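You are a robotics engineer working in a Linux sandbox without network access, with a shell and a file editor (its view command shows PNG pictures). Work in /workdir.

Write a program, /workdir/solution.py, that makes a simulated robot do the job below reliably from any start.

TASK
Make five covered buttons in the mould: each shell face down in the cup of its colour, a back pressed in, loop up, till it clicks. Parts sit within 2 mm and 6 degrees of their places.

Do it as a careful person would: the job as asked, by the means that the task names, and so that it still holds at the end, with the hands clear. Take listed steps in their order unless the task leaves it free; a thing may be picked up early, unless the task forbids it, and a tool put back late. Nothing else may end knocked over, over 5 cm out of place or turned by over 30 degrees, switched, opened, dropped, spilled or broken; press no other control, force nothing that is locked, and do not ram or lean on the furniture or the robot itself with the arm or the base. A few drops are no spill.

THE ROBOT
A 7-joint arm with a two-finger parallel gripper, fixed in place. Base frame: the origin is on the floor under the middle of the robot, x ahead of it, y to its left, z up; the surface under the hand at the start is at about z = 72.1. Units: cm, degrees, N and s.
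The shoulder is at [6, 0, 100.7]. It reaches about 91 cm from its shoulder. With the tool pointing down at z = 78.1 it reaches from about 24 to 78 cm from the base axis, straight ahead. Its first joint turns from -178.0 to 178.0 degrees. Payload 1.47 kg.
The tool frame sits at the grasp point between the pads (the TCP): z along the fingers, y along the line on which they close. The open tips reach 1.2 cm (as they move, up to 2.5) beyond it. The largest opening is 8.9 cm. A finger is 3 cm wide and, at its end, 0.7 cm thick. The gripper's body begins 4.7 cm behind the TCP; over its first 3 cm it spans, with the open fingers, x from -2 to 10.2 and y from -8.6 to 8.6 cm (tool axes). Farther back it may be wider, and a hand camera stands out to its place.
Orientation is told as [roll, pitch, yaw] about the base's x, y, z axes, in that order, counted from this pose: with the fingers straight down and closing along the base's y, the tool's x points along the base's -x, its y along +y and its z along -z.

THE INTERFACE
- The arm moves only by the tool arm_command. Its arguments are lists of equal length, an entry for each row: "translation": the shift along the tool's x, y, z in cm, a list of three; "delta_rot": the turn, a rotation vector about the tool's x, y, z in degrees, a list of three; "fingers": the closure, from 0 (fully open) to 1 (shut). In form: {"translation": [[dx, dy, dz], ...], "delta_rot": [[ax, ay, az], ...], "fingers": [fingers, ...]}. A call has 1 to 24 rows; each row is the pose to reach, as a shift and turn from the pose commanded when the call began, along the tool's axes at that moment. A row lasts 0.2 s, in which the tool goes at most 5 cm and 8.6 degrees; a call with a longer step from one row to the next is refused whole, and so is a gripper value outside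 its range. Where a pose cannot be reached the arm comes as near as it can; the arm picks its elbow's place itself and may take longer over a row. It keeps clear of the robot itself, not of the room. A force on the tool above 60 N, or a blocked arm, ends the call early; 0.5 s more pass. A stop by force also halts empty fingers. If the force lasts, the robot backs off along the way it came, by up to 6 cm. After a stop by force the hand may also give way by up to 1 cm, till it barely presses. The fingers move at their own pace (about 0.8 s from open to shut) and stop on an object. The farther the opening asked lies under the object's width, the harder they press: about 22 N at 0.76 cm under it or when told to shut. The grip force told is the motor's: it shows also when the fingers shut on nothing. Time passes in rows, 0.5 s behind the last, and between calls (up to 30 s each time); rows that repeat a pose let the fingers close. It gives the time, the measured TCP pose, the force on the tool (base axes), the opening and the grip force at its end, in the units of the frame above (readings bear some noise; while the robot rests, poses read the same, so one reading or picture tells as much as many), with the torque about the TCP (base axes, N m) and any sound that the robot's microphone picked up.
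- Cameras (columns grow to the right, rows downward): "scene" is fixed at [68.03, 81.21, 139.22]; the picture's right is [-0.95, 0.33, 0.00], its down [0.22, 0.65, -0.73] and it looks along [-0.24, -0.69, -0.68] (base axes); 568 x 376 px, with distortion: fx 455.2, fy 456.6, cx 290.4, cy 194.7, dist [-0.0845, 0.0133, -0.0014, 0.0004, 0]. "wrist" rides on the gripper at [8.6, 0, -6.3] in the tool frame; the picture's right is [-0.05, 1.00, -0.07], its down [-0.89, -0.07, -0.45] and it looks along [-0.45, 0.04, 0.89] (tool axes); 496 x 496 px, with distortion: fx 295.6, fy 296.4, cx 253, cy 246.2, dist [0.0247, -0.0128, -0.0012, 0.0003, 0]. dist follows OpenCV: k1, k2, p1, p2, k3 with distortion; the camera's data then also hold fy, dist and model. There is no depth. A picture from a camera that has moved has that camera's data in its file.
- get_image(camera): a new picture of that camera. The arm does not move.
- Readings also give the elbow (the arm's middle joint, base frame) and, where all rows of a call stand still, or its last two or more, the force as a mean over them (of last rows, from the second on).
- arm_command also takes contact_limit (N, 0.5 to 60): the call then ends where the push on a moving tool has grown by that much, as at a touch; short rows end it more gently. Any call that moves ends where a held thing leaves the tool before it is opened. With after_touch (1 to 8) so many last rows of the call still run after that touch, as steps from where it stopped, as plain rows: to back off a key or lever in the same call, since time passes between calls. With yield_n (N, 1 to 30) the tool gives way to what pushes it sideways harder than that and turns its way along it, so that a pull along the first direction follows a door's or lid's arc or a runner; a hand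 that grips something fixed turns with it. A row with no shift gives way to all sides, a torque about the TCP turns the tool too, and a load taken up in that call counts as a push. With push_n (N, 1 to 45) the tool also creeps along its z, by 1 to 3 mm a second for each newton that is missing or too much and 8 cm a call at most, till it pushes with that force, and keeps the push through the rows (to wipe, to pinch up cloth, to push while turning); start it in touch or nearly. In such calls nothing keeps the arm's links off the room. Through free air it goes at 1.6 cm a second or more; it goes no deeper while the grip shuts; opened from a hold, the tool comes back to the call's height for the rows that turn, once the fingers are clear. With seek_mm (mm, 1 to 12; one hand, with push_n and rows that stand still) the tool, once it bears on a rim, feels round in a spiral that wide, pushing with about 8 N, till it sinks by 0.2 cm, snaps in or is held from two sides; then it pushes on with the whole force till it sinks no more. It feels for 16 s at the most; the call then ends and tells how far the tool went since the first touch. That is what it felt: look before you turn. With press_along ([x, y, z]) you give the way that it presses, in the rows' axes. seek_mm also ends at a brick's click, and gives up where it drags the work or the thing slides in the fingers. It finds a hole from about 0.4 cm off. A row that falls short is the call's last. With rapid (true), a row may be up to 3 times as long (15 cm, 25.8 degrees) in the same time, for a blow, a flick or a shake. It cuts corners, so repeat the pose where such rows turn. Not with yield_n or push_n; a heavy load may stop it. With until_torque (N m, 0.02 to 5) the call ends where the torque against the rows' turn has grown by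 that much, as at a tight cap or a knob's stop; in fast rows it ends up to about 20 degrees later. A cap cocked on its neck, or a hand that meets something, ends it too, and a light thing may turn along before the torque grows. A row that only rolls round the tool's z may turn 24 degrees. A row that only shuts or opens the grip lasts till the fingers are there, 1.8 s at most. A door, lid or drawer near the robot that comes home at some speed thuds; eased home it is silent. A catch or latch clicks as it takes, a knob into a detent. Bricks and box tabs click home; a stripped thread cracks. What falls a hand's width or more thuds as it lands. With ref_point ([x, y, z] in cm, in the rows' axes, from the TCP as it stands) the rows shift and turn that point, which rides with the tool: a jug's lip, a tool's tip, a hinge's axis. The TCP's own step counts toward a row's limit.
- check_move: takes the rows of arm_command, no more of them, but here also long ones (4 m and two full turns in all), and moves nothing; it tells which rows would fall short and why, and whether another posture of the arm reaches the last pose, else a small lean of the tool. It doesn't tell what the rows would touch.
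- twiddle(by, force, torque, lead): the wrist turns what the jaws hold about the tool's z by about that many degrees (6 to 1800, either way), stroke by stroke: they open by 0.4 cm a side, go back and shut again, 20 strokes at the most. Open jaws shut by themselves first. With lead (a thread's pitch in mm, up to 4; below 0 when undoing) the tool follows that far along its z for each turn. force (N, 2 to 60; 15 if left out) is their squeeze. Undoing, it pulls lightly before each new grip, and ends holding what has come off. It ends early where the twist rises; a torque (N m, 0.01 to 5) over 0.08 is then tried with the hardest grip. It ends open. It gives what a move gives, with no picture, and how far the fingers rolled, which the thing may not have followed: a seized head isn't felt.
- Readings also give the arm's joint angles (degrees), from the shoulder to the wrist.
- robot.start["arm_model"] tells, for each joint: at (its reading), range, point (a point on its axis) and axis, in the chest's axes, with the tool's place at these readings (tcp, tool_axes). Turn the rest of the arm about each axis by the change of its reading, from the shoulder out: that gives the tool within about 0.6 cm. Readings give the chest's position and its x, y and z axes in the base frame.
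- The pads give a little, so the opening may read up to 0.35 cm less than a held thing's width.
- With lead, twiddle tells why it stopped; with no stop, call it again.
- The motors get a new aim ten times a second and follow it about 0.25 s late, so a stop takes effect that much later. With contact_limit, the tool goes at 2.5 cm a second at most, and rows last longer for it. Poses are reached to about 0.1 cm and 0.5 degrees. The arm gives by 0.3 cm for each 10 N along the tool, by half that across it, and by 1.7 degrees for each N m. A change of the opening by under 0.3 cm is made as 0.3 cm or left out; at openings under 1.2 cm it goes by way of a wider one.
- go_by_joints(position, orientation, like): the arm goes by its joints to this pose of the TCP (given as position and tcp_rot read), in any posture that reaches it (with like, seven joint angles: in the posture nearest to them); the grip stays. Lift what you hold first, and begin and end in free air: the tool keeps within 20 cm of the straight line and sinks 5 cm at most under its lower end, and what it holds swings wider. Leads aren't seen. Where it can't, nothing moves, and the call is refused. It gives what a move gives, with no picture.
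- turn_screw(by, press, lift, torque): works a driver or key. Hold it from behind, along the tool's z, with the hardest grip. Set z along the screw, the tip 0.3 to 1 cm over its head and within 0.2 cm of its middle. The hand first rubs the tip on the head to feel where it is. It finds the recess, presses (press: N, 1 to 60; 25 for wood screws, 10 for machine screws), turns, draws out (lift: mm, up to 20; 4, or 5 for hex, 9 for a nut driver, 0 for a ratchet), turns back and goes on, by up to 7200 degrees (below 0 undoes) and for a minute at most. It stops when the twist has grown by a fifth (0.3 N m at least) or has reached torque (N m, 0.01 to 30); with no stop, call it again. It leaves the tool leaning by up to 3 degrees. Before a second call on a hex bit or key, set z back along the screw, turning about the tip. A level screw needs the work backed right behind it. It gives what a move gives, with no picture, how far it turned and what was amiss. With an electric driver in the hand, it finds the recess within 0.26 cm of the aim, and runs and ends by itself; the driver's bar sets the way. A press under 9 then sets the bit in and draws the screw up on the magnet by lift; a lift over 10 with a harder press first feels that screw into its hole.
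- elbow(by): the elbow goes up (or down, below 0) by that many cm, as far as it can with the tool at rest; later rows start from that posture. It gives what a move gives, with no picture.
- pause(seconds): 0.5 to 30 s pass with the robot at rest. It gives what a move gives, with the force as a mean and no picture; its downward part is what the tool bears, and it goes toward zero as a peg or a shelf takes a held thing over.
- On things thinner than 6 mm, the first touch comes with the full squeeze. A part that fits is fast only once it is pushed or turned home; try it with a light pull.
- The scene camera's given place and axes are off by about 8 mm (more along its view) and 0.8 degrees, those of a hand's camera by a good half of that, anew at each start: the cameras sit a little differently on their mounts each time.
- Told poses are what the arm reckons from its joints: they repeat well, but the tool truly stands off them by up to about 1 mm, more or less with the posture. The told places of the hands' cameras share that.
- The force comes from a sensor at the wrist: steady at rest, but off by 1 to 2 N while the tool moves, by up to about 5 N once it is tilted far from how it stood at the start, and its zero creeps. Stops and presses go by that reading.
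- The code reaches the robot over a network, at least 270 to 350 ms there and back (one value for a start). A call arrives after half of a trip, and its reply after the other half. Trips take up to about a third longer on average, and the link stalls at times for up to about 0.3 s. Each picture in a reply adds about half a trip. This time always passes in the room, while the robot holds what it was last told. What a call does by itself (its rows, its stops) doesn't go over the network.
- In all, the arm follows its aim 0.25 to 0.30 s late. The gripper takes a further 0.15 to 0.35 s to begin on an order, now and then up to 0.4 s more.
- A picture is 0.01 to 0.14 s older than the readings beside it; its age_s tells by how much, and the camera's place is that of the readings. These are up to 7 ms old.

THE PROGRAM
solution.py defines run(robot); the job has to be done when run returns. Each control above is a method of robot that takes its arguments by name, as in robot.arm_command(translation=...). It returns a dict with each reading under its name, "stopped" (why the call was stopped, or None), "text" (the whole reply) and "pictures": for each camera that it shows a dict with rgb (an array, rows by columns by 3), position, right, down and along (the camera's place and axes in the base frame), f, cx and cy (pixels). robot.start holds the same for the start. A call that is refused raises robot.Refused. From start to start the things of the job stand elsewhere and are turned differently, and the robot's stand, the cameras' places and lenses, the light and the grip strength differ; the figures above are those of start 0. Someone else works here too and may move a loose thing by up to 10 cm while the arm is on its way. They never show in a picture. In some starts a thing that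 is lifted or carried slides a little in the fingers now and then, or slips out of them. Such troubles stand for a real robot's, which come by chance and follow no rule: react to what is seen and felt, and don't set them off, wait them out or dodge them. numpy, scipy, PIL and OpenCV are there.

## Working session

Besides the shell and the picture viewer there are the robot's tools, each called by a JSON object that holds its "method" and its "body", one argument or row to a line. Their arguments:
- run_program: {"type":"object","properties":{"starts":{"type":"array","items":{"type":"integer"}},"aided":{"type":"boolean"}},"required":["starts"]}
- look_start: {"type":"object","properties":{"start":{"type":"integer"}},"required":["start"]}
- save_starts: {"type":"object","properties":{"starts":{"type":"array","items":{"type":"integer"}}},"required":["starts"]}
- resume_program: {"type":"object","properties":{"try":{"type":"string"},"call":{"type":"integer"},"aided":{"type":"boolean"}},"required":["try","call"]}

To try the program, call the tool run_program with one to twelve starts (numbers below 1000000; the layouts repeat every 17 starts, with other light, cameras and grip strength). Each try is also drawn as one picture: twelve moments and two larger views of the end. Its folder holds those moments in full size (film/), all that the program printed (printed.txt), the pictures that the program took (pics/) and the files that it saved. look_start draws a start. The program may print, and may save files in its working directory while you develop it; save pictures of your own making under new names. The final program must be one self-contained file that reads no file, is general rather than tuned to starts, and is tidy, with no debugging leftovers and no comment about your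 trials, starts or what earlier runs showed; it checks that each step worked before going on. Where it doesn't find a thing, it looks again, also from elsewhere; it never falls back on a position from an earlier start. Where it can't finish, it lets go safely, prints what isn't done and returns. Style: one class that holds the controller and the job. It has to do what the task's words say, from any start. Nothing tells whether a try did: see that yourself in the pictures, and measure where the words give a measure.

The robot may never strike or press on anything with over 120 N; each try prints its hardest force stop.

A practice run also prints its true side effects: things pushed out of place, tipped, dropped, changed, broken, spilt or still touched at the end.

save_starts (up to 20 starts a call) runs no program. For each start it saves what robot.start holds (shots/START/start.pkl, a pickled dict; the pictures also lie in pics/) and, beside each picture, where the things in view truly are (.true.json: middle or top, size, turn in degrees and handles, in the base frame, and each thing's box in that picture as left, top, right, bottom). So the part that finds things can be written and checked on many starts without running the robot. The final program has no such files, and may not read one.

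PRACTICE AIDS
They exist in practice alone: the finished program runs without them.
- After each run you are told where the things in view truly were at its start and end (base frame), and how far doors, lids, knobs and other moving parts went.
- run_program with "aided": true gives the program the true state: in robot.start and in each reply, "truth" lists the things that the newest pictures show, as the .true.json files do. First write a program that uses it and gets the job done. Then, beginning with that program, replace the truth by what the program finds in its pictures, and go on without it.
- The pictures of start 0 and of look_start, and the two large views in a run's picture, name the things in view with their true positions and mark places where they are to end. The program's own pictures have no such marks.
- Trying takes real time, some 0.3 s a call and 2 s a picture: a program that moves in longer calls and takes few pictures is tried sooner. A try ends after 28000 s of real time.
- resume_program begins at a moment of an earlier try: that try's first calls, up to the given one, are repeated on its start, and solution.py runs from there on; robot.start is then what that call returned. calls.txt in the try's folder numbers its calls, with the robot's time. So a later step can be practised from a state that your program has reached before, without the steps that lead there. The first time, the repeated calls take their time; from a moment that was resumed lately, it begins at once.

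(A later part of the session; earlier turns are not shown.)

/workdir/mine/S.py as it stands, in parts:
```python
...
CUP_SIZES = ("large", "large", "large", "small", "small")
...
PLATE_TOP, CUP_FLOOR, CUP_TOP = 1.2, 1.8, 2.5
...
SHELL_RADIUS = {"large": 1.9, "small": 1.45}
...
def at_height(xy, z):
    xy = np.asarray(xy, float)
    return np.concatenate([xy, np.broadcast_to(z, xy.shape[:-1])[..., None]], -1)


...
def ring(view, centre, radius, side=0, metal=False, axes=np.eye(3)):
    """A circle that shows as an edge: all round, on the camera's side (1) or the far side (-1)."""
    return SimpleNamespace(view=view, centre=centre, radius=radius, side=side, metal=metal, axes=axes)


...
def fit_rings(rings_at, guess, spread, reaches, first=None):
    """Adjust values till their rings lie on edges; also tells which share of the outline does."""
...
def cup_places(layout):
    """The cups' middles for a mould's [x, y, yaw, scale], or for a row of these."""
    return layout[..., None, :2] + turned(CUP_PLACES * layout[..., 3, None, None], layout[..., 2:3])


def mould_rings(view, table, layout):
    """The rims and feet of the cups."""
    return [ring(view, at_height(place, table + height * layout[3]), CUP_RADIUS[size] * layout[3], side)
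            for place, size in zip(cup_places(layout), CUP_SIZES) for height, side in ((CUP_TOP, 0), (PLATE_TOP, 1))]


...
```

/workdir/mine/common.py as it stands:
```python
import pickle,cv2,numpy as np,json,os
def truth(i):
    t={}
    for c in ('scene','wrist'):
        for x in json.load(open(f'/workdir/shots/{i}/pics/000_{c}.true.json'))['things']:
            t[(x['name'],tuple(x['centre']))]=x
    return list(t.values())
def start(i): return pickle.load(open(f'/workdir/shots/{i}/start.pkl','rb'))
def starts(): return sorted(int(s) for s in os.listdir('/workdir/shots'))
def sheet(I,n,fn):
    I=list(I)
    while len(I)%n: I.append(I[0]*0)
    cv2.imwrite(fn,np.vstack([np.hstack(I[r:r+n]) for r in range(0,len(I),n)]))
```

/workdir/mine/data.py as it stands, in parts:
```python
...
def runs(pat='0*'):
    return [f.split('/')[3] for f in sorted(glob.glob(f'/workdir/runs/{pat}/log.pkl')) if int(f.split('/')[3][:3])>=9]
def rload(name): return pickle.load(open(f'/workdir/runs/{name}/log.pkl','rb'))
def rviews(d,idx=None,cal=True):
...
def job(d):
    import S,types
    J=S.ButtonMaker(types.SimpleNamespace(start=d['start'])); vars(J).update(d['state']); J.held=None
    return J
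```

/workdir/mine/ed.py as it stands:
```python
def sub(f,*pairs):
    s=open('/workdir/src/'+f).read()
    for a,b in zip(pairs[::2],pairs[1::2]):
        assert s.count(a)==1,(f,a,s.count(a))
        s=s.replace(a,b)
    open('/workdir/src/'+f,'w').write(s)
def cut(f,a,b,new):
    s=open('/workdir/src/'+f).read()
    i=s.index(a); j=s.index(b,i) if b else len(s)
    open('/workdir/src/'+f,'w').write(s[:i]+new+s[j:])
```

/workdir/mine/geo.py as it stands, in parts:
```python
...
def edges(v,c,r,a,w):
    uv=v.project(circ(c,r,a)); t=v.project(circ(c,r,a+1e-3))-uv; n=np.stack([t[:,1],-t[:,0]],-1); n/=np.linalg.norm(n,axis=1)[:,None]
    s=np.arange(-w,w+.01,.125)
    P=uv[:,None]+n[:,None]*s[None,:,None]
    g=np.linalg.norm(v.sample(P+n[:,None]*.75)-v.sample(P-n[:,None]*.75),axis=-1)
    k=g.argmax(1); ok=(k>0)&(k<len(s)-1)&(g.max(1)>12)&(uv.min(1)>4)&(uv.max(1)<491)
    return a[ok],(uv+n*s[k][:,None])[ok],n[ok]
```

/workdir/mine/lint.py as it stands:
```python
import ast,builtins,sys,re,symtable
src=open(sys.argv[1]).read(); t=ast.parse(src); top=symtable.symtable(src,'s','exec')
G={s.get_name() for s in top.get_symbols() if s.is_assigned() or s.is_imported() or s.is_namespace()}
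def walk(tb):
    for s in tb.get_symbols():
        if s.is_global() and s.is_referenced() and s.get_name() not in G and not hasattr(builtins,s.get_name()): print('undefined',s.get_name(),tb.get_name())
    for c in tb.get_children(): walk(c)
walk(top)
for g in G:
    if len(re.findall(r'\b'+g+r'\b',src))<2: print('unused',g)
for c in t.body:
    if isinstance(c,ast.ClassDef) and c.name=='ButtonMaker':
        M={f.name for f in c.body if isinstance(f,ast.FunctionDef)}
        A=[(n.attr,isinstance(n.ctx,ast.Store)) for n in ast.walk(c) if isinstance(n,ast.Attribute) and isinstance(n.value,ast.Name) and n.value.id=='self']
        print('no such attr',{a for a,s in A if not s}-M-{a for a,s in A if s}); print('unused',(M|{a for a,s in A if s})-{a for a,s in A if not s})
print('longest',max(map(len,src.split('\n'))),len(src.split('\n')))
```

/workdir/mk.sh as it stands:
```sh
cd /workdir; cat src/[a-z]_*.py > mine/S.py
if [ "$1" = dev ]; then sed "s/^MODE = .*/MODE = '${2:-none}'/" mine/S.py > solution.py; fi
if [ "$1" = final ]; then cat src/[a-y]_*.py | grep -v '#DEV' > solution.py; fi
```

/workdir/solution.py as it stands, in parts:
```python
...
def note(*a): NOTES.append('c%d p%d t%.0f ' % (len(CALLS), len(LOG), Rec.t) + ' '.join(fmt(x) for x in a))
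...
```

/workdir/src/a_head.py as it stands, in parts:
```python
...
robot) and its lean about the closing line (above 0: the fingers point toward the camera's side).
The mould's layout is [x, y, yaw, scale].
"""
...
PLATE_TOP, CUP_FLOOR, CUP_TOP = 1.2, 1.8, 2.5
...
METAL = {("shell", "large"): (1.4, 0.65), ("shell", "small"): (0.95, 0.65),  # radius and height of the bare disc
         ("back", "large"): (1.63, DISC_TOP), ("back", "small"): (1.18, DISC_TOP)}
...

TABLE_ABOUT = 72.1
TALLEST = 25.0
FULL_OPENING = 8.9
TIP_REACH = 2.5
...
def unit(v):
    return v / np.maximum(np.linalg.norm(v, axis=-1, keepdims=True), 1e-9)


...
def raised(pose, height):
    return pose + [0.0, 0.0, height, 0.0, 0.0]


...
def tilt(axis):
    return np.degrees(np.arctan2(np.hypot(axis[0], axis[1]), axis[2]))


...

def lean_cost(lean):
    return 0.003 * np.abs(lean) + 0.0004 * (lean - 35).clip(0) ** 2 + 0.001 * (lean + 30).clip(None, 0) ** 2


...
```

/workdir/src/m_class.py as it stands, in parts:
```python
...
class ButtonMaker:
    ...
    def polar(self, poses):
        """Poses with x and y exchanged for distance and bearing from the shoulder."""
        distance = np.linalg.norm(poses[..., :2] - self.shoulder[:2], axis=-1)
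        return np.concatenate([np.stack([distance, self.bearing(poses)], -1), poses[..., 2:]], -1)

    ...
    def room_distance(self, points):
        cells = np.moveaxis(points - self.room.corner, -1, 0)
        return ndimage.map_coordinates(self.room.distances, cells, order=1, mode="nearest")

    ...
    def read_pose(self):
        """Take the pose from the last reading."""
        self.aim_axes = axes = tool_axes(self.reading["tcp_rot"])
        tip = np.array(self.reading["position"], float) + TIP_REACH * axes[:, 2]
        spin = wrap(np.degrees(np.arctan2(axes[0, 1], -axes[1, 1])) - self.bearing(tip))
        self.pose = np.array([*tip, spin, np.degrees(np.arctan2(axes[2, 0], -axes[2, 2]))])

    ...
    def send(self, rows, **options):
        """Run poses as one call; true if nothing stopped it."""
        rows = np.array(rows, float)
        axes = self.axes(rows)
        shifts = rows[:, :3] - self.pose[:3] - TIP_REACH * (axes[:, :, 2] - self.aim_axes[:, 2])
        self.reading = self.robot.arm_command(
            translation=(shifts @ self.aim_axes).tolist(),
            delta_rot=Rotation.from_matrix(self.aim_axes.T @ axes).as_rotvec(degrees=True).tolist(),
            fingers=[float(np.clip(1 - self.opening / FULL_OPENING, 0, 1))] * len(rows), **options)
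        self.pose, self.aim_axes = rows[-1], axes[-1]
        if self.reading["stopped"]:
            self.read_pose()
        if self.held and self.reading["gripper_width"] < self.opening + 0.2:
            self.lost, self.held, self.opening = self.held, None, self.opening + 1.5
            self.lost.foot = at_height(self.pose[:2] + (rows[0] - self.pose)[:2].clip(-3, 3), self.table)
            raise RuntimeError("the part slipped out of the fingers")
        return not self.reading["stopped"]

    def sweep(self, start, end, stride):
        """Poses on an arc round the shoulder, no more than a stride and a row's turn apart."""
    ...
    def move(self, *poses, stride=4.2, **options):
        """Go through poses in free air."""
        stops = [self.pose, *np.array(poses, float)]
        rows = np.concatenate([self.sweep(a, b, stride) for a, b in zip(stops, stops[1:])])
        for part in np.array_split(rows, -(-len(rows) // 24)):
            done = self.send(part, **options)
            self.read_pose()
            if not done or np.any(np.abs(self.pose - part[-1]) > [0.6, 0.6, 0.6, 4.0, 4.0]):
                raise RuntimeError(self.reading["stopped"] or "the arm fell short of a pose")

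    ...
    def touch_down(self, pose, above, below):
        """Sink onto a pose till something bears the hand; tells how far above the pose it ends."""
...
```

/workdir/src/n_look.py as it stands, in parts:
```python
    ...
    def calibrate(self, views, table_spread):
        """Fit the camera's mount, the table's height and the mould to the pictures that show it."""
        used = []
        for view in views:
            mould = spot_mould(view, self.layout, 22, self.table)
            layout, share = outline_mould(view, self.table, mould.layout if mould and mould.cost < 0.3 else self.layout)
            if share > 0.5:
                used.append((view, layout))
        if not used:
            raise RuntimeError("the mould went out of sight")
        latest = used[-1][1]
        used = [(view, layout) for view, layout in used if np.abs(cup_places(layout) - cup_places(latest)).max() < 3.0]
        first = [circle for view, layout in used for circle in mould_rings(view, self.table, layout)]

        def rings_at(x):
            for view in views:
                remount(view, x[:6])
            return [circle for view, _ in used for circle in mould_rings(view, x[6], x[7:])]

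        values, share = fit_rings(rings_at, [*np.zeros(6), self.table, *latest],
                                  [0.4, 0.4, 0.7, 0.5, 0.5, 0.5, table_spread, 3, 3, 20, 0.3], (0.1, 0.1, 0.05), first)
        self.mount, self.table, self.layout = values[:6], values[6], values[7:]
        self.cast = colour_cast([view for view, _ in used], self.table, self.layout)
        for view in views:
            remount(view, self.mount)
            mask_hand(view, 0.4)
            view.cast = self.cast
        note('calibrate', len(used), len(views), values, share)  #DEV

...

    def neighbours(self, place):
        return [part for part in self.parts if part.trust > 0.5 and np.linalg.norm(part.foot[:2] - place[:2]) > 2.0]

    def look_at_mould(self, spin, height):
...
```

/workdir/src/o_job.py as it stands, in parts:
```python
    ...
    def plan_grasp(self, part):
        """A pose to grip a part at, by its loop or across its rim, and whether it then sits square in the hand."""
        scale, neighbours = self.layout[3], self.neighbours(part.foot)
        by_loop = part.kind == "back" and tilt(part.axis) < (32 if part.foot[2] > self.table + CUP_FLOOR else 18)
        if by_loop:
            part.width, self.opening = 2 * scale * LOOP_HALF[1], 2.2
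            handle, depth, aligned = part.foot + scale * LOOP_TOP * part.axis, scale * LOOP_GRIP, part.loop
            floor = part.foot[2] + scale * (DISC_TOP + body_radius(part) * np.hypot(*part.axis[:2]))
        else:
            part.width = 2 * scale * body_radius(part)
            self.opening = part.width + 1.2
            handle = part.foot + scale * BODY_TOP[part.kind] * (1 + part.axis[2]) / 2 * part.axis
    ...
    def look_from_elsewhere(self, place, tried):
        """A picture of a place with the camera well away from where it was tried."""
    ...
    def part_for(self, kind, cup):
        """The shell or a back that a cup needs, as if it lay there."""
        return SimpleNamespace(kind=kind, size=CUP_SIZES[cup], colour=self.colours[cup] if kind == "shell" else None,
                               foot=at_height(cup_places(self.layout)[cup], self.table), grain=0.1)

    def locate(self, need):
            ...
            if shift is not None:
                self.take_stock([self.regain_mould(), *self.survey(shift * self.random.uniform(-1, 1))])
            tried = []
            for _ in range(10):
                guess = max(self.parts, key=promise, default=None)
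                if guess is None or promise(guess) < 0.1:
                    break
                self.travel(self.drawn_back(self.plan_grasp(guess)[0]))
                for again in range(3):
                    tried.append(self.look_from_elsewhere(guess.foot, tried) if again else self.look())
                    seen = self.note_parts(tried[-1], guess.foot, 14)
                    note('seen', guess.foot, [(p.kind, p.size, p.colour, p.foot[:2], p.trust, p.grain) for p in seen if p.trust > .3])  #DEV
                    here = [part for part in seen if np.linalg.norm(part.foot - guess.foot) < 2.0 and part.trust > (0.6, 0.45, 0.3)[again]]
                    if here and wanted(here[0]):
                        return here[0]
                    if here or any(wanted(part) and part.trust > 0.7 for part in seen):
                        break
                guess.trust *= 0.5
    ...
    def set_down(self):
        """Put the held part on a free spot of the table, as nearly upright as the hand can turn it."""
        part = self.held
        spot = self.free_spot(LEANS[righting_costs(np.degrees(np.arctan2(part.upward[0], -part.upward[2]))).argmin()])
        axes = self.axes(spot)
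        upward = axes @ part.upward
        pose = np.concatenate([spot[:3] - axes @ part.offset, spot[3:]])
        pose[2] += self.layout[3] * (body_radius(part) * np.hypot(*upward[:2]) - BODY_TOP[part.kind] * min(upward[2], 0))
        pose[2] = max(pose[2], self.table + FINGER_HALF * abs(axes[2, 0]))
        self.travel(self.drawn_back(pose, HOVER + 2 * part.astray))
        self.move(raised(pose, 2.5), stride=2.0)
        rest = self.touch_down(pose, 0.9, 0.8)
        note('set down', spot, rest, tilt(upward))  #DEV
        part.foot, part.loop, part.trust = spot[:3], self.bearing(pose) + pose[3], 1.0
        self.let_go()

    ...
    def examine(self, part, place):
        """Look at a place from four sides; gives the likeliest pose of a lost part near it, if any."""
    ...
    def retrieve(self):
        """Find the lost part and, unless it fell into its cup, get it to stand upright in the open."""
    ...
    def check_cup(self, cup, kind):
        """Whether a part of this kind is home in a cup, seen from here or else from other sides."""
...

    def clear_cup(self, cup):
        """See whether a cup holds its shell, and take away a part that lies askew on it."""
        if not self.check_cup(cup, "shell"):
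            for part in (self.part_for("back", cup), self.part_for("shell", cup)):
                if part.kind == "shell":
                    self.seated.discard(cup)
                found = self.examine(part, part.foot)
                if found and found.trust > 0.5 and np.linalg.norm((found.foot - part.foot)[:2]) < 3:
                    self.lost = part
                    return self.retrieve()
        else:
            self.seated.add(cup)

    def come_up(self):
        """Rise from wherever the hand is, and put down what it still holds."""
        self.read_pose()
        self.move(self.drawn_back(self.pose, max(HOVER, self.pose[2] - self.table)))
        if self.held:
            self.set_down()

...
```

{"method": "run_program", "body": {
  "starts": [36,54,71,88,70,72,73,74],
  "aided": true
}}

```text
start 36: the program ran to its end; ended at 658 s after 327 calls; force stops 0; side effects: none; picture: runs/021_start36/film.png
truly, at the start (base frame, cm): red button shell middle [30.4, 62.1, 72.9], turned -172.0 degrees; green button shell middle [33.3, 39.5, 72.9], turned -120.0 degrees; blue button shell middle [42.9, 34.0, 72.9], turned 101.0 degrees; yellow button shell middle [10.8, 54.7, 72.9], turned -172.0 degrees; pink button shell middle [24.8, 63.5, 72.9], turned 115.0 degrees; large button back middle [63.3, 31.9, 73.2], turned 66.0 degrees; large button back middle [65.7, 50.9, 73.2], turned 147.0 degrees; large button back middle [36.1, 76.1, 73.2], turned -72.0 degrees; small button back middle [59.8, 46.5, 73.2], turned -62.0 degrees; small button back middle [26.6, 43.2, 73.2], turned -64.0 degrees; grey button shell middle [21.3, 51.6, 72.9], turned 90.0 degrees; button mould middle [44.1, 47.5, 73.6], turned -27.0 degrees
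truly, at the end (base frame, cm): red button shell middle [40.2, 52.3, 74.6], turned 178.0 degrees; green button shell middle [45.3, 49.8, 74.6], turned -123.0 degrees; blue button shell middle [50.4, 47.3, 74.6], turned 104.0 degrees; yellow button shell middle [40.3, 46.2, 74.6], turned 169.0 degrees; pink button shell middle [45.4, 43.6, 74.6], turned 91.0 degrees; large button back middle [40.2, 52.3, 75.5], turned 94.0 degrees; large button back middle [50.4, 47.3, 75.5], turned -179.0 degrees; large button back middle [45.3, 49.8, 75.5], turned -179.0 degrees; small button back middle [40.3, 46.2, 75.5], turned -56.0 degrees; small button back middle [45.4, 43.6, 75.5], turned -80.0 degrees; button mould middle [44.1, 47.5, 73.6], turned -27.0 degrees; lint roller middle [48.4, 64.4, 74.9], turned 131.0 degrees; grey button shell middle [21.3, 51.6, 72.9], turned 90.0 degrees
Trouble: the part slipped out of the fingers
Trouble: the part slipped out of the fingers
Trouble: the part slipped out of the fingers
Trouble: the part slipped out of the fingers

start 54: the program ran to its end; ended at 520 s after 255 calls; force stops 0; side effects: none; picture: runs/021_start54/film.png
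truly, at the start (base frame, cm): red button shell middle [24.7, 44.9, 72.6], turned 37.0 degrees; green button shell middle [58.7, 36.6, 72.6], turned -178.0 degrees; blue button shell middle [77.5, 28.0, 72.6], turned 177.0 degrees; yellow button shell middle [46.8, 67.5, 72.6], turned -34.0 degrees; pink button shell middle [34.3, 33.3, 72.6], turned 105.0 degrees; large button back middle [72.5, 25.7, 72.8], turned 135.0 degrees; large button back middle [58.1, 27.4, 72.8], turned 31.0 degrees; large button back middle [61.1, 43.1, 72.8], turned -59.0 degrees; small button back middle [41.4, 30.9, 72.8], turned 157.0 degrees; small button back middle [31.8, 54.1, 72.8], turned -12.0 degrees; button mould middle [46.5, 45.3, 73.2], turned -3.0 degrees; lint roller middle [44.9, 59.8, 82.4], turned 157.0 degrees
truly, at the end (base frame, cm): red button shell middle [40.9, 48.3, 74.3], turned 23.0 degrees; green button shell middle [46.6, 48.0, 74.3], turned -168.0 degrees; blue button shell middle [52.2, 47.7, 74.3], turned -150.0 degrees; yellow button shell middle [43.5, 42.7, 74.3], turned -42.0 degrees; pink button shell middle [49.1, 42.3, 74.3], turned 99.0 degrees; large button back middle [46.6, 48.0, 75.1], turned 141.0 degrees; large button back middle [40.9, 48.3, 75.1], turned 24.0 degrees; large button back middle [52.2, 47.7, 75.1], turned -52.0 degrees; small button back middle [43.5, 42.7, 75.1], turned 163.0 degrees; small button back middle [49.1, 42.3, 75.1], turned -33.0 degrees; button mould middle [46.5, 45.3, 73.2], turned -3.0 degrees; lint roller middle [44.9, 59.8, 82.4], turned 157.0 degrees; grey button shell middle [21.2, 50.8, 72.6], turned 133.0 degrees; small green basket middle [81.8, 41.5, 75.1], turned 173.0 degrees

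start 71: the program ran to its end; ended at 528 s after 257 calls; force stops 0; side effects: none; picture: runs/021_start71/film.png
truly, at the start (base frame, cm): red button shell middle [24.7, 44.9, 72.6], turned 37.0 degrees; green button shell middle [58.7, 36.6, 72.6], turned -178.0 degrees; blue button shell middle [77.5, 27.9, 72.6], turned 177.0 degrees; yellow button shell middle [46.8, 67.5, 72.6], turned -34.0 degrees; pink button shell middle [34.3, 33.3, 72.6], turned 105.0 degrees; large button back middle [72.5, 25.6, 72.8], turned 135.0 degrees; large button back middle [58.1, 27.4, 72.8], turned 31.0 degrees; large button back middle [61.1, 43.1, 72.8], turned -59.0 degrees; small button back middle [41.4, 30.9, 72.8], turned 157.0 degrees; small button back middle [31.8, 54.1, 72.8], turned -12.0 degrees; grey button shell middle [21.2, 50.8, 72.6], turned 133.0 degrees
truly, at the end (base frame, cm): red button shell middle [40.9, 48.2, 74.3], turned 29.0 degrees; green button shell middle [46.6, 48.0, 74.3], turned -175.0 degrees; blue button shell middle [52.2, 47.7, 74.3], turned 175.0 degrees; yellow button shell middle [43.4, 42.7, 74.3], turned -35.0 degrees; pink button shell middle [49.2, 42.3, 74.3], turned 100.0 degrees; large button back middle [52.2, 47.7, 75.1], turned 124.0 degrees; large button back middle [46.6, 48.0, 75.1], turned 40.0 degrees; large button back middle [40.9, 48.2, 75.1], turned -43.0 degrees; small button back middle [43.4, 42.7, 75.1], turned 162.0 degrees; small button back middle [49.2, 42.3, 75.1], turned -34.0 degrees; button mould middle [46.5, 45.3, 73.2], turned -3.0 degrees; lint roller middle [45.0, 59.8, 82.4], turned 157.0 degrees; grey button shell middle [21.2, 50.8, 72.6], turned 133.0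 degrees; small green basket middle [81.9, 41.5, 75.1], turned 173.0 degrees
Trouble: the part slipped out of the fingers

start 88: the program ran to its end; ended at 546 s after 277 calls; force stops 0; side effects: none; picture: runs/021_start88/film.png
truly, at the start (base frame, cm): red button shell middle [24.7, 44.9, 72.6], turned 37.0 degrees; green button shell middle [58.7, 36.6, 72.6], turned -178.0 degrees; blue button shell middle [77.5, 27.9, 72.6], turned 177.0 degrees; yellow button shell middle [46.8, 67.5, 72.6], turned -34.0 degrees; pink button shell middle [34.3, 33.3, 72.6], turned 105.0 degrees; large button back middle [72.5, 25.6, 72.8], turned 135.0 degrees; large button back middle [58.1, 27.4, 72.8], turned 31.0 degrees; large button back middle [61.1, 43.1, 72.8], turned -59.0 degrees; small button back middle [41.4, 30.9, 72.8], turned 157.0 degrees; small button back middle [31.8, 54.1, 72.8], turned -12.0 degrees; button mould middle [46.5, 45.3, 73.2], turned -3.0 degrees
truly, at the end (base frame, cm): red button shell middle [40.9, 48.3, 74.3], turned 23.0 degrees; green button shell middle [46.7, 47.9, 74.3], turned -168.0 degrees; blue button shell middle [52.3, 47.6, 74.3], turned -151.0 degrees; yellow button shell middle [43.4, 42.6, 74.3], turned -36.0 degrees; pink button shell middle [49.2, 42.3, 74.3], turned 97.0 degrees; large button back middle [52.3, 47.6, 75.1], turned 167.0 degrees; large button back middle [46.7, 47.9, 75.1], turned 51.0 degrees; large button back middle [40.9, 48.3, 75.1], turned -41.0 degrees; small button back middle [43.4, 42.6, 75.1], turned 164.0 degrees; small button back middle [49.2, 42.3, 75.1], turned -96.0 degrees; button mould middle [46.5, 45.3, 73.2], turned -3.0 degrees; lint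 roller middle [45.0, 59.8, 82.4], turned 157.0 degrees; grey button shell middle [21.2, 50.8, 72.6], turned 133.0 degrees; small green basket middle [81.9, 41.5, 75.1], turned 173.0 degrees
Trouble: the part slipped out of the fingers
Trouble: the part slipped out of the fingers

start 70: the program ran to its end; ended at 588 s after 299 calls; force stops 0; side effects: none; picture: runs/021_start70/film.png
truly, at the start (base frame, cm): red button shell middle [30.4, 62.1, 72.9], turned -172.0 degrees; green button shell middle [33.3, 39.5, 72.9], turned -120.0 degrees; blue button shell middle [42.9, 34.0, 72.9], turned 101.0 degrees; yellow button shell middle [10.8, 54.7, 72.9], turned -172.0 degrees; pink button shell middle [24.8, 63.5, 72.9], turned 115.0 degrees; large button back middle [63.3, 31.9, 73.2], turned 66.0 degrees; large button back middle [65.7, 50.9, 73.2], turned 147.0 degrees; large button back middle [36.1, 76.1, 73.2], turned -72.0 degrees; small button back middle [59.8, 46.5, 73.2], turned -62.0 degrees; small button back middle [26.6, 43.2, 73.2], turned -64.0 degrees; grey button shell middle [21.3, 51.6, 72.9], turned 90.0 degrees; button mould middle [44.1, 47.5, 73.6], turned -27.0 degrees
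truly, at the end (base frame, cm): red button shell middle [40.2, 52.3, 74.6], turned 177.0 degrees; green button shell middle [45.3, 49.8, 74.6], turned -125.0 degrees; blue button shell middle [50.3, 47.3, 74.6], turned 84.0 degrees; yellow button shell middle [40.2, 46.1, 74.6], turned 157.0 degrees; pink button shell middle [45.4, 43.6, 74.6], turned -48.0 degrees; large button back middle [40.2, 52.3, 75.5], turned 93.0 degrees; large button back middle [50.3, 47.3, 75.5], turned 178.0 degrees; large button back middle [45.3, 49.8, 75.5], turned -135.0 degrees; small button back middle [40.2, 46.1, 75.5], turned -45.0 degrees; small button back middle [45.4, 43.6, 75.5], turned -82.0 degrees; button mould middle [44.1, 47.4, 73.6], turned -26.0 degrees; lint roller middle [48.4, 64.4, 74.9], turned 131.0 degrees; grey button shell middle [21.3, 51.6, 72.9], turned 90.0 degrees
Trouble: the fingers missed the part
Trouble: the part slipped out of the fingers

start 72: the program ran to its end; ended at 373 s after 193 calls; force stops 0; side effects: none; picture: runs/021_start72/film.png
truly, at the start (base frame, cm): red button shell middle [62.6, 15.1, 71.5], turned -77.0 degrees; green button shell middle [39.8, 42.5, 71.5], turned 171.0 degrees; blue button shell middle [32.0, 31.3, 71.5], turned -27.0 degrees; yellow button shell middle [75.2, 7.5, 71.5], turned 128.0 degrees; pink button shell middle [33.5, 54.4, 71.5], turned -11.0 degrees; large button back middle [41.7, 21.2, 71.8], turned 46.0 degrees; large button back middle [32.8, 46.4, 71.8], turned -138.0 degrees; large button back middle [67.4, 30.7, 71.8], turned -146.0 degrees; small button back middle [49.2, 12.5, 71.8], turned 149.0 degrees; small button back middle [31.0, 36.9, 71.8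], turned 114.0 degrees; button mould middle [49.6, 31.9, 72.2], turned -23.0 degrees; lint roller middle [56.6, 49.1, 73.8], turned 143.0 degrees; grey button shell middle [25.2, 38.3, 71.5], turned 154.0 degrees; small green basket middle [81.9, 21.5, 73.9], turned 170.0 degrees
truly, at the end (base frame, cm): red button shell middle [45.5, 36.5, 73.2], turned -50.0 degrees; green button shell middle [50.7, 34.3, 73.2], turned -178.0 degrees; blue button shell middle [55.8, 32.1, 73.2], turned -43.0 degrees; yellow button shell middle [46.0, 30.4, 73.2], turned 154.0 degrees; pink button shell middle [51.1, 28.3, 73.2], turned -42.0 degrees; large button back middle [45.5, 36.5, 74.1], turned 68.0 degrees; large button back middle [50.7, 34.3, 74.1], turned -161.0 degrees; large button back middle [55.8, 32.1, 74.1], turned -138.0 degrees; small button back middle [46.0, 30.4, 74.1], turned 168.0 degrees; small button back middle [51.1, 28.3, 74.1], turned 89.0 degrees; button mould middle [49.6, 31.9, 72.2], turned -23.0 degrees; lint roller middle [56.6, 49.1, 73.8], turned 143.0 degrees; grey button shell middle [25.2, 38.3, 71.5], turned 154.0 degrees; small green basket middle [81.9, 21.5, 73.9], turned 170.0 degrees
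Trouble: the fingers missed the part

start 73: the program ran to its end; ended at 537 s after 278 calls; force stops 0; side effects: none; picture: runs/021_start73/film.png
truly, at the start (base frame, cm): red button shell middle [37.1, 30.2, 73.5], turned -143.0 degrees; green button shell middle [43.4, 45.1, 73.5], turned -4.0 degrees; blue button shell middle [37.8, 50.0, 73.5], turned 40.0 degrees; yellow button shell middle [64.7, 11.3, 73.5], turned -36.0 degrees; pink button shell middle [33.1, 20.8, 73.5], turned 114.0 degrees; large button back middle [72.1, -4.1, 73.8], turned 179.0 degrees; large button back middle [28.1, 44.3, 73.8], turned 68.0 degrees; large button back middle [54.8, 4.9, 73.8], turned 3.0 degrees; small button back middle [51.5, -0.3, 73.8], turned -123.0 degrees; small button back middle [73.1, 1.6, 73.8], turned -46.0 degrees; button mould middle [52.8, 22.0, 74.2], turned -102.0 degrees; grey button shell middle [29.0, 32.5, 73.5], turned 98.0 degrees; lint roller middle [60.5, 38.6, 75.5], turned 151.0 degrees
truly, at the end (base frame, cm): red button shell middle [56.8, 27.2, 75.3], turned -161.0 degrees; green button shell middle [55.5, 21.4, 75.3], turned -31.0 degrees; blue button shell middle [54.2, 15.6, 75.3], turned 18.0 degrees; yellow button shell middle [50.5, 25.5, 75.3], turned -17.0 degrees; pink button shell middle [49.2, 19.7, 75.3], turned 100.0 degrees; large button back middle [54.2, 15.6, 76.2], turned 168.0 degrees; large button back middle [55.5, 21.4, 76.2], turned 32.0 degrees; large button back middle [56.8, 27.2, 76.2], turned 23.0 degrees; small button back middle [50.5, 25.5, 76.2], turned -93.0 degrees; small button back middle [49.2, 19.7, 76.2], turned -77.0 degrees; button mould middle [52.8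, 22.0, 74.2], turned -102.0 degrees; lint roller middle [60.5, 38.6, 75.5], turned 151.0 degrees; grey button shell middle [29.0, 32.5, 73.5], turned 98.0 degrees; small green basket middle [89.0, 3.7, 75.9], turned 135.0 degrees
Trouble: the fingers missed the part
Trouble: the part slipped out of the fingers

start 74: the program ran to its end; ended at 645 s after 318 calls; force stops 0; side effects: none; picture: runs/021_start74/film.png
truly, at the start (base frame, cm): red button shell middle [21.9, 47.0, 73.3], turned 127.0 degrees; green button shell middle [40.8, 12.4, 73.3], turned -112.0 degrees; blue button shell middle [30.3, 57.0, 73.3], turned 148.0 degrees; yellow button shell middle [50.4, 29.8, 73.3], turned 133.0 degrees; pink button shell middle [26.6, 25.1, 73.3], turned -10.0 degrees; large button back middle [21.5, 40.1, 73.6], turned 156.0 degrees; large button back middle [43.6, 7.8, 73.6], turned -135.0 degrees; large button back middle [19.6, 54.1, 73.6], turned -5.0 degrees; small button back middle [48.1, 18.6, 73.6], turned -84.0 degrees; small button back middle [39.8, 60.0, 73.6], turned -19.0 degrees; grey button shell middle [13.7, 44.4, 73.3], turned 161.0 degrees; button mould middle [36.2, 35.2, 74.0], turned -73.0 degrees; lint roller middle [46.1, 47.3, 75.2], turned 145.0 degrees
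truly, at the end (base frame, cm): red button shell middle [37.2, 41.7, 75.1], turned 125.0 degrees; green button shell middle [38.9, 36.0, 75.1], turned -119.0 degrees; blue button shell middle [40.6, 30.3, 75.1], turned 126.0 degrees; yellow button shell middle [32.5, 37.2, 75.1], turned 151.0 degrees; pink button shell middle [34.2, 31.4, 75.1], turned 6.0 degrees; large button back middle [37.2, 41.7, 76.0], turned 98.0 degrees; large button back middle [40.6, 30.3, 76.0], turned -63.0 degrees; large button back middle [38.9, 36.0, 76.0], turned -34.0 degrees; small button back middle [32.5, 37.2, 76.0], turned -57.0 degrees; small button back middle [34.2, 31.4, 76.0], turned 101.0 degrees; button mould middle [36.2, 35.2, 74.0], turned -73.0 degrees; lint roller middle [46.1, 47.3, 75.2], turned 145.0 degrees; grey button shell middle [13.7, 44.4, 73.3], turned 161.0 degrees; small green basket middle [68.3, 21.8, 76.0], turned 111.0 degrees
Trouble: the part slipped out of the fingers
Trouble: the part slipped out of the fingers
Trouble: the part slipped out of the fingers
```

```bash
cd /workdir/mine; cat > t24.py <<'E'
import sys
from data import *
from S import *
for r in runs(sys.argv[1]):
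    d=rload(r); J=job(d); T=d['log'][-1][2]['truth']
    sh=[next((t for t in T if t['name']==f'{c} button shell'),None) for c in J.colours]; bk=[t for t in T if 'back' in t['name']]
    if None in sh or len(J.clicked)<5: print(r,'incomplete'); continue
    P=np.array([t['centre'][:2] for t in sh]); m=[t for t in T if 'mould' in t['name']][0]
    L=J.layout.copy(); L[:2]=m['centre'][:2]
    print(r,'shell off %.2f'%np.linalg.norm(P-cup_places(L),axis=1).max(),'back-shell %.2f'%max(np.linalg.norm(P-t['centre'][:2],axis=1).min() for t in bk),'tilt',max(t.get('tilt',0) for t in sh+bk),end=' | ')
E
python3 t24.py '018*'; python3 t24.py '021*'; cd ..; sh mk.sh final; echo; awk 'length>125{print FILENAME": "FNR": "length}' src/[a-y]*.py | wc -l; grep -v '#DEV' -h src/[a-y]*.py | awk 'length>125'
```

```text
018_start36 incomplete
018_start37 shell off 0.15 back-shell 0.00 tilt 0 | 018_start38 shell off 0.13 back-shell 0.00 tilt 0 | 018_start41 shell off 0.20 back-shell 0.00 tilt 0 | 018_start54 shell off 0.24 back-shell 0.00 tilt 0 | 018_start63 shell off 0.20 back-shell 0.00 tilt 0 | 018_start64 shell off 0.14 back-shell 0.00 tilt 0 | 018_start65 shell off 0.19 back-shell 0.00 tilt 0 | 018_start66 shell off 0.17 back-shell 0.00 tilt 0 | 018_start67 shell off 0.17 back-shell 0.00 tilt 0 | 018_start68 shell off 0.23 back-shell 0.00 tilt 0 | 018_start69 shell off 0.16 back-shell 0.00 tilt 0 | 021_start36 shell off 0.22 back-shell 0.00 tilt 0 | 021_start54 shell off 0.14 back-shell 0.00 tilt 0 | 021_start70 shell off 0.15 back-shell 0.00 tilt 0 | 021_start71 shell off 0.16 back-shell 0.00 tilt 0 | 021_start72 shell off 0.11 back-shell 0.00 tilt 0 | 021_start73 shell off 0.16 back-shell 0.00 tilt 0 | 021_start74 shell off 0.16 back-shell 0.00 tilt 0 | 021_start88 shell off 0.16 back-shell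 0.00 tilt 0 | 
14
DRUM = {"shell": (0.6, 0.29, 0.23), "back": (0.33, 0.08, 0.1)}  # the round body: its middle's height, half its wall, its rounding
FINGER_SECTIONS = ((0.0, 1.3, 0.65), (1.5, 1.5, 0.95), (4.0, 1.5, 1.4), (5.0, 1.6, 2.4), (8.0, 1.8, 5.0))  # behind the tip, half width, thickness
    poses = np.hstack([places + random.uniform(-0.25, 0.25, places.shape), unit(random.normal(size=places.shape) * [1, 1, 1.5])])
                found += 2 * [ring(view, x[:3], scale * (METAL["shell", part.size][0] + 0.03), -int(slant < 0.85), True, facing)]
        for rows in np.array_split(self.sweep(raised(pose, above), raised(pose, -below), 0.08), int((above + below) // 1.8) + 1):
            return min(part.trust, 0.8) * (1.0 if wanted(part) else doubt) - 0.001 * np.linalg.norm(part.foot - self.pose[:3])
                    here = [part for part in seen if np.linalg.norm(part.foot - guess.foot) < 2.0 and part.trust > (0.6, 0.45, 0.3)[again]]
        return poses[self.best_pose(poses, np.repeat(costs[order] + upright, len(SPINS[::2])), self.neighbours(self.shoulder))]
        poses = poses[((beside < 1) | (height < 2.2)) & ((beside > 0) | (height > PLATE_TOP)) & (self.polar(poses)[:, 0] < 88)
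```

```bash
cd /workdir/mine; cat > t25.py <<'E'
import sys,re,collections
from data import *
from S import *
np.set_printoptions(precision=3,suppress=True)
G=collections.defaultdict(list); V={'shell':[],'back':[]}; inner=[]; final=[]
for r in runs('01[178]*')+runs('021*'):
    d=rload(r); J=job(d); T=d['log'][-1][2]['truth']
    sh=[next((t for t in T if t['name']==f'{c} button shell'),None) for c in J.colours]
    if None in sh or r.endswith('t36') and r[:3]!='021': continue
    m=[t for t in T if 'mould' in t['name']][0]
    G[int(r[9:])%17].append(np.array([t['centre'][:2] for t in sh]))
    for l in open(f'/workdir/runs/{r}/notes.txt'):
        x=re.search(r'in cup (\w+) \[\[(\w+) \w+ \w+ \[(\S+) (\S+)',l)
        if x and x[1]==x[2]: V[x[1]].append([float(x[3]),float(x[4])])
dev=np.concatenate([np.linalg.norm(np.array(g)-np.mean(g,0),axis=-1).ravel() for g in G.values() if len(g)>2])
print('spread between runs of a layout',len(dev),np.percentile(dev,[50,90,100]))
for k,v in V.items():
    v=np.array(v); print(k,len(v),'mean',v.mean(0),np.percentile(np.linalg.norm(v,axis=1),[50,90,99,100]),np.percentile(np.linalg.norm(v-v.mean(0),axis=1),[50,90,99,100]))
d=rload('021_start74'); J=job(d)
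for v in rviews(d,[13,14,15,16]):
    L,_=fit_rings(lambda x: mould_rings(v,J.table,np.append(x,J.layout[3])),J.layout[:3],[1,1,10.],(.2,.1)); s=J.layout[3]
    print('inner radius minus shell radius',np.array([fit_rings(lambda x:[ring(v,at_height(c,J.table+CUP_TOP*s),x[0]*s)],[SHELL_RADIUS[z]+.1],1.,(.2,.1))[0][0]-SHELL_RADIUS[z] for c,z in zip(cup_places(np.append(L,s)),CUP_SIZES)]))
E
python3 t25.py
```

```text
spread between runs of a layout 45 [0.05  0.084 0.097]
shell 175 mean [ 0.002 -0.001] [0.042 0.063 0.082 0.17 ] [0.043 0.063 0.083 0.172]
back 169 mean [-0.026  0.004] [0.054 0.082 0.1   0.106] [0.049 0.07  0.085 0.091]
inner radius minus shell radius [0.08  0.112 0.129 0.064 0.057]
inner radius minus shell radius [0.051 0.16  0.04  0.104 0.137]
inner radius minus shell radius [0.041 0.065 0.123 0.06  0.113]
inner radius minus shell radius [ 0.165  0.155  0.137 -0.01  -0.031]
```

```bash
cd /workdir && rm -rf mine/src_v2 && cp -r src mine/src_v2 && cat > /tmp/e.py <<'E'
import sys; sys.path.insert(0,'mine')
from ed import *
sub('a_head.py', '''DRUM = {"shell": (0.6, 0.29, 0.23), "back": (0.33, 0.08, 0.1)}  # the round body: its middle's height, half its wall, its rounding''',
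'''# A part's round body: the height of its middle, half that of its wall, and the rounding of its edges.
DRUM = {"shell": (0.6, 0.29, 0.23), "back": (0.33, 0.08, 0.1)}''',
'''FINGER_SECTIONS = ((0.0, 1.3, 0.65), (1.5, 1.5, 0.95), (4.0, 1.5, 1.4), (5.0, 1.6, 2.4), (8.0, 1.8, 5.0))  # behind the tip, half width, thickness''',
'''# Sections through a finger: the distance behind its tip, half its width, and its thickness.
FINGER_SECTIONS = ((0.0, 1.3, 0.65), (1.5, 1.5, 0.95), (4.0, 1.5, 1.4), (5.0, 1.6, 2.4), (8.0, 1.8, 5.0))''',
'TABLE_ABOUT = 72.1\nTALLEST = 25.0\n', 'TABLE_ABOUT = 72.1  # a first guess; the height is then seen and felt\nTALLEST = 25.0  # of the things that stand near the work\n',
"The mould's layout is [x, y, yaw, scale].", "The mould's layout is [x, y, yaw, scale].  A part's foot is the middle of the face that belongs\nunderneath, and its axis points from there to its open side or its loop.")
sub('d_tumbled.py', '''    poses = np.hstack([places + random.uniform(-0.25, 0.25, places.shape), unit(random.normal(size=places.shape) * [1, 1, 1.5])])
''', '''    axes = unit(random.normal(size=places.shape) * [1, 1, 1.5])
    poses = np.hstack([places + random.uniform(-0.25, 0.25, places.shape), axes])
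''', '''                found += 2 * [ring(view, x[:3], scale * (METAL["shell", part.size][0] + 0.03), -int(slant < 0.85), True, facing)]
''', '''                lining = scale * (METAL["shell", part.size][0] + 0.03)
                found += 2 * [ring(view, x[:3], lining, -int(slant < 0.85), metal=True, axes=facing)]
''')
sub('m_class.py', '''        for rows in np.array_split(self.sweep(raised(pose, above), raised(pose, -below), 0.08), int((above + below) // 1.8) + 1):
''', '''        for rows in batches(self.sweep(raised(pose, above), raised(pose, -below), 0.08)):
''', '''        rows = np.concatenate([self.sweep(a, b, stride) for a, b in zip(stops, stops[1:])])
        for part in np.array_split(rows, -(-len(rows) // 24)):
            done = self.send(part, **options)
            self.read_pose()
            if not done or np.any(np.abs(self.pose - part[-1])''', '''        for rows in batches(np.concatenate([self.sweep(a, b, stride) for a, b in zip(stops, stops[1:])])):
            done = self.send(rows, **options)
            self.read_pose()
            if not done or np.any(np.abs(self.pose - rows[-1])''',
'"""Run poses as one call; true if nothing stopped it."""', '"""Run poses as one call, and see that a held part is still there; true if nothing stopped it."""')
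sub('a_head.py', 'def lean_cost(', '''def batches(rows):
    """Rows split into as many calls as they need."""
    return np.array_split(rows, -(-len(rows) // 24))


def lean_cost(''')
sub('n_look.py', 'values, share = fit_rings(rings_at, [*np.zeros(6), self.table, *latest],\n                                  [', 'values, _ = fit_rings(rings_at, [*np.zeros(6), self.table, *latest],\n                              [', "len(views), values, share)", "len(views), values)",
'''    def neighbours(self, place):
        return [part for part in self.parts if part.trust > 0.5 and np.linalg.norm(part.foot[:2] - place[:2]) > 2.0]
''', '''    def sure_parts(self):
        return [part for part in self.parts if part.trust > 0.5]
''')
sub('o_job.py', '''        scale, neighbours = self.layout[3], self.neighbours(part.foot)
''', '''        scale = self.layout[3]
        neighbours = [other for other in self.sure_parts() if np.linalg.norm((other.foot - part.foot)[:2]) > 2.0]
''', 'self.neighbours(self.shoulder)', 'self.sure_parts()',
'''                    here = [part for part in seen if np.linalg.norm(part.foot - guess.foot) < 2.0 and part.trust > (0.6, 0.45, 0.3)[again]]
''', '''                    here = [part for part in seen if np.linalg.norm(part.foot - guess.foot) < 2.0 and part.trust > least]
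''', '''                for again in range(3):
                    tried.append(self.look_from_elsewhere(guess''', '''                for again, least in enumerate((0.6, 0.45, 0.3)):
                    tried.append(self.look_from_elsewhere(guess''',
'''        poses = poses[((beside < 1) | (height < 2.2)) & ((beside > 0) | (height > PLATE_TOP)) & (self.polar(poses)[:, 0] < 88)
                      & (poses[:, :3] @ self.edge[0] > self.edge[1]) & (self.room_distance(poses[:, :3]) > 0)]
''', '''        poses = poses[((beside < 1) | (height < 2.2)) & ((beside > 0) | (height > PLATE_TOP))
                      & (self.polar(poses)[:, 0] < 88) & (poses[:, :3] @ self.edge[0] > self.edge[1])
                      & (self.room_distance(poses[:, :3]) > 0)]
''', '''        rest = self.touch_down(pose, 0.9, 0.8)
        note('set down', spot, rest, tilt(upward))''', '''        self.touch_down(pose, 0.9, 0.8)
        note('set down', spot, self.pose[2] - pose[2], tilt(upward))''')
cut('o_job.py', '    def clear_cup(', '    def come_up(', '''    def clear_cup(self, cup):
        """See whether a cup holds its shell, and take away a part that lies askew on it."""
        if self.check_cup(cup, "shell"):
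            self.seated.add(cup)
            return
        for part in (self.part_for("back", cup), self.part_for("shell", cup)):
            if part.kind == "shell":
                self.seated.discard(cup)
            found = self.examine(part, part.foot)
            if found and found.trust > 0.5 and np.linalg.norm((found.foot - part.foot)[:2]) < 3:
                self.lost = part
                self.retrieve()
                return

''')
E
python3 /tmp/e.py && sh mk.sh final && python3 mine/lint.py solution.py && grep -n "note(\|DEV\|print(" solution.py; grep -n "^# ----\|^class\|^def run" solution.py; python3 - <<'E'
import re
s=open('/workdir/solution.py').read()
print(re.findall(r'\n{4,}',s).__len__(), [m.group(0) for m in re.finditer(r'[^\n]\n\n?(def|class|# -----) \w*',s)][:12], [m.group(0) for m in re.finditer(r'[^\n"]\n    (def|# ----) \w*',s)][:12])
E
grep -n '#' solution.py | grep -v -- '----' | cut -c1-60,61-140 | sed 's/.*#/#/'
```

```text
unused run
no such attr set()
unused {'work', '__init__'}
longest 126 1427
1379:            print(f"Trouble: {trouble}")
1411:                print(f"The {self.colours[cup]} button clicked, but its back doesn't show in place.")
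1422:                print(f"Not done: the {colour} button.")
55:# ---------------------------------------------------------------- geometry
138:# ---------------------------------------------------------------- pictures
245:# ---------------------------------------------------------------- outlines
294:# ---------------------------------------------------------------- the mould
368:# ---------------------------------------------------------------- the parts
441:# ---------------------------------------------------------------- a part that lies anyhow
550:# ---------------------------------------------------------------- the room
624:# ---------------------------------------------------------------- the robot
626:class ButtonMaker:
1425:def run(robot):
0 ['y\n\ndef unit', 's\n\ndef make_view', 's\n\ndef ring', 'd\n\ndef cup_places', 's\n\ndef spot_discs', 'w\n\ndef body_radius', 'm\n\ndef wood_tint', 't\n\nclass ButtonMaker'] []
# The mould and the parts at nominal size; their common scale is measured.
# radius and height of the bare disc
# A part's round body: the height of its middle, half that of its wall, and the rounding of its edges.
# where a part's foot is to rest
# a first guess; the height is then seen and felt
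# of the things that stand near the work
# Sections through a finger: the distance behind its tip, half its width, and its thickness.
# how far the fingertips reach down past the top of what they hold
# only its loop can prop it up there
# the arm gives outward as it is pushed up
# these ease within the call, or the arm would count as blocked
```

```bash
cd /workdir && wc -l solution.py && python3 mine/lint.py solution.py && python3 -c "import ast;ast.parse(open('solution.py').read());print('ok')" && ls runs | tail -5
```

```text
1426 solution.py
unused run
no such attr set()
unused {'work', '__init__'}
longest 126 1427
ok
021_start71
021_start72
021_start73
021_start74
021_start88
```

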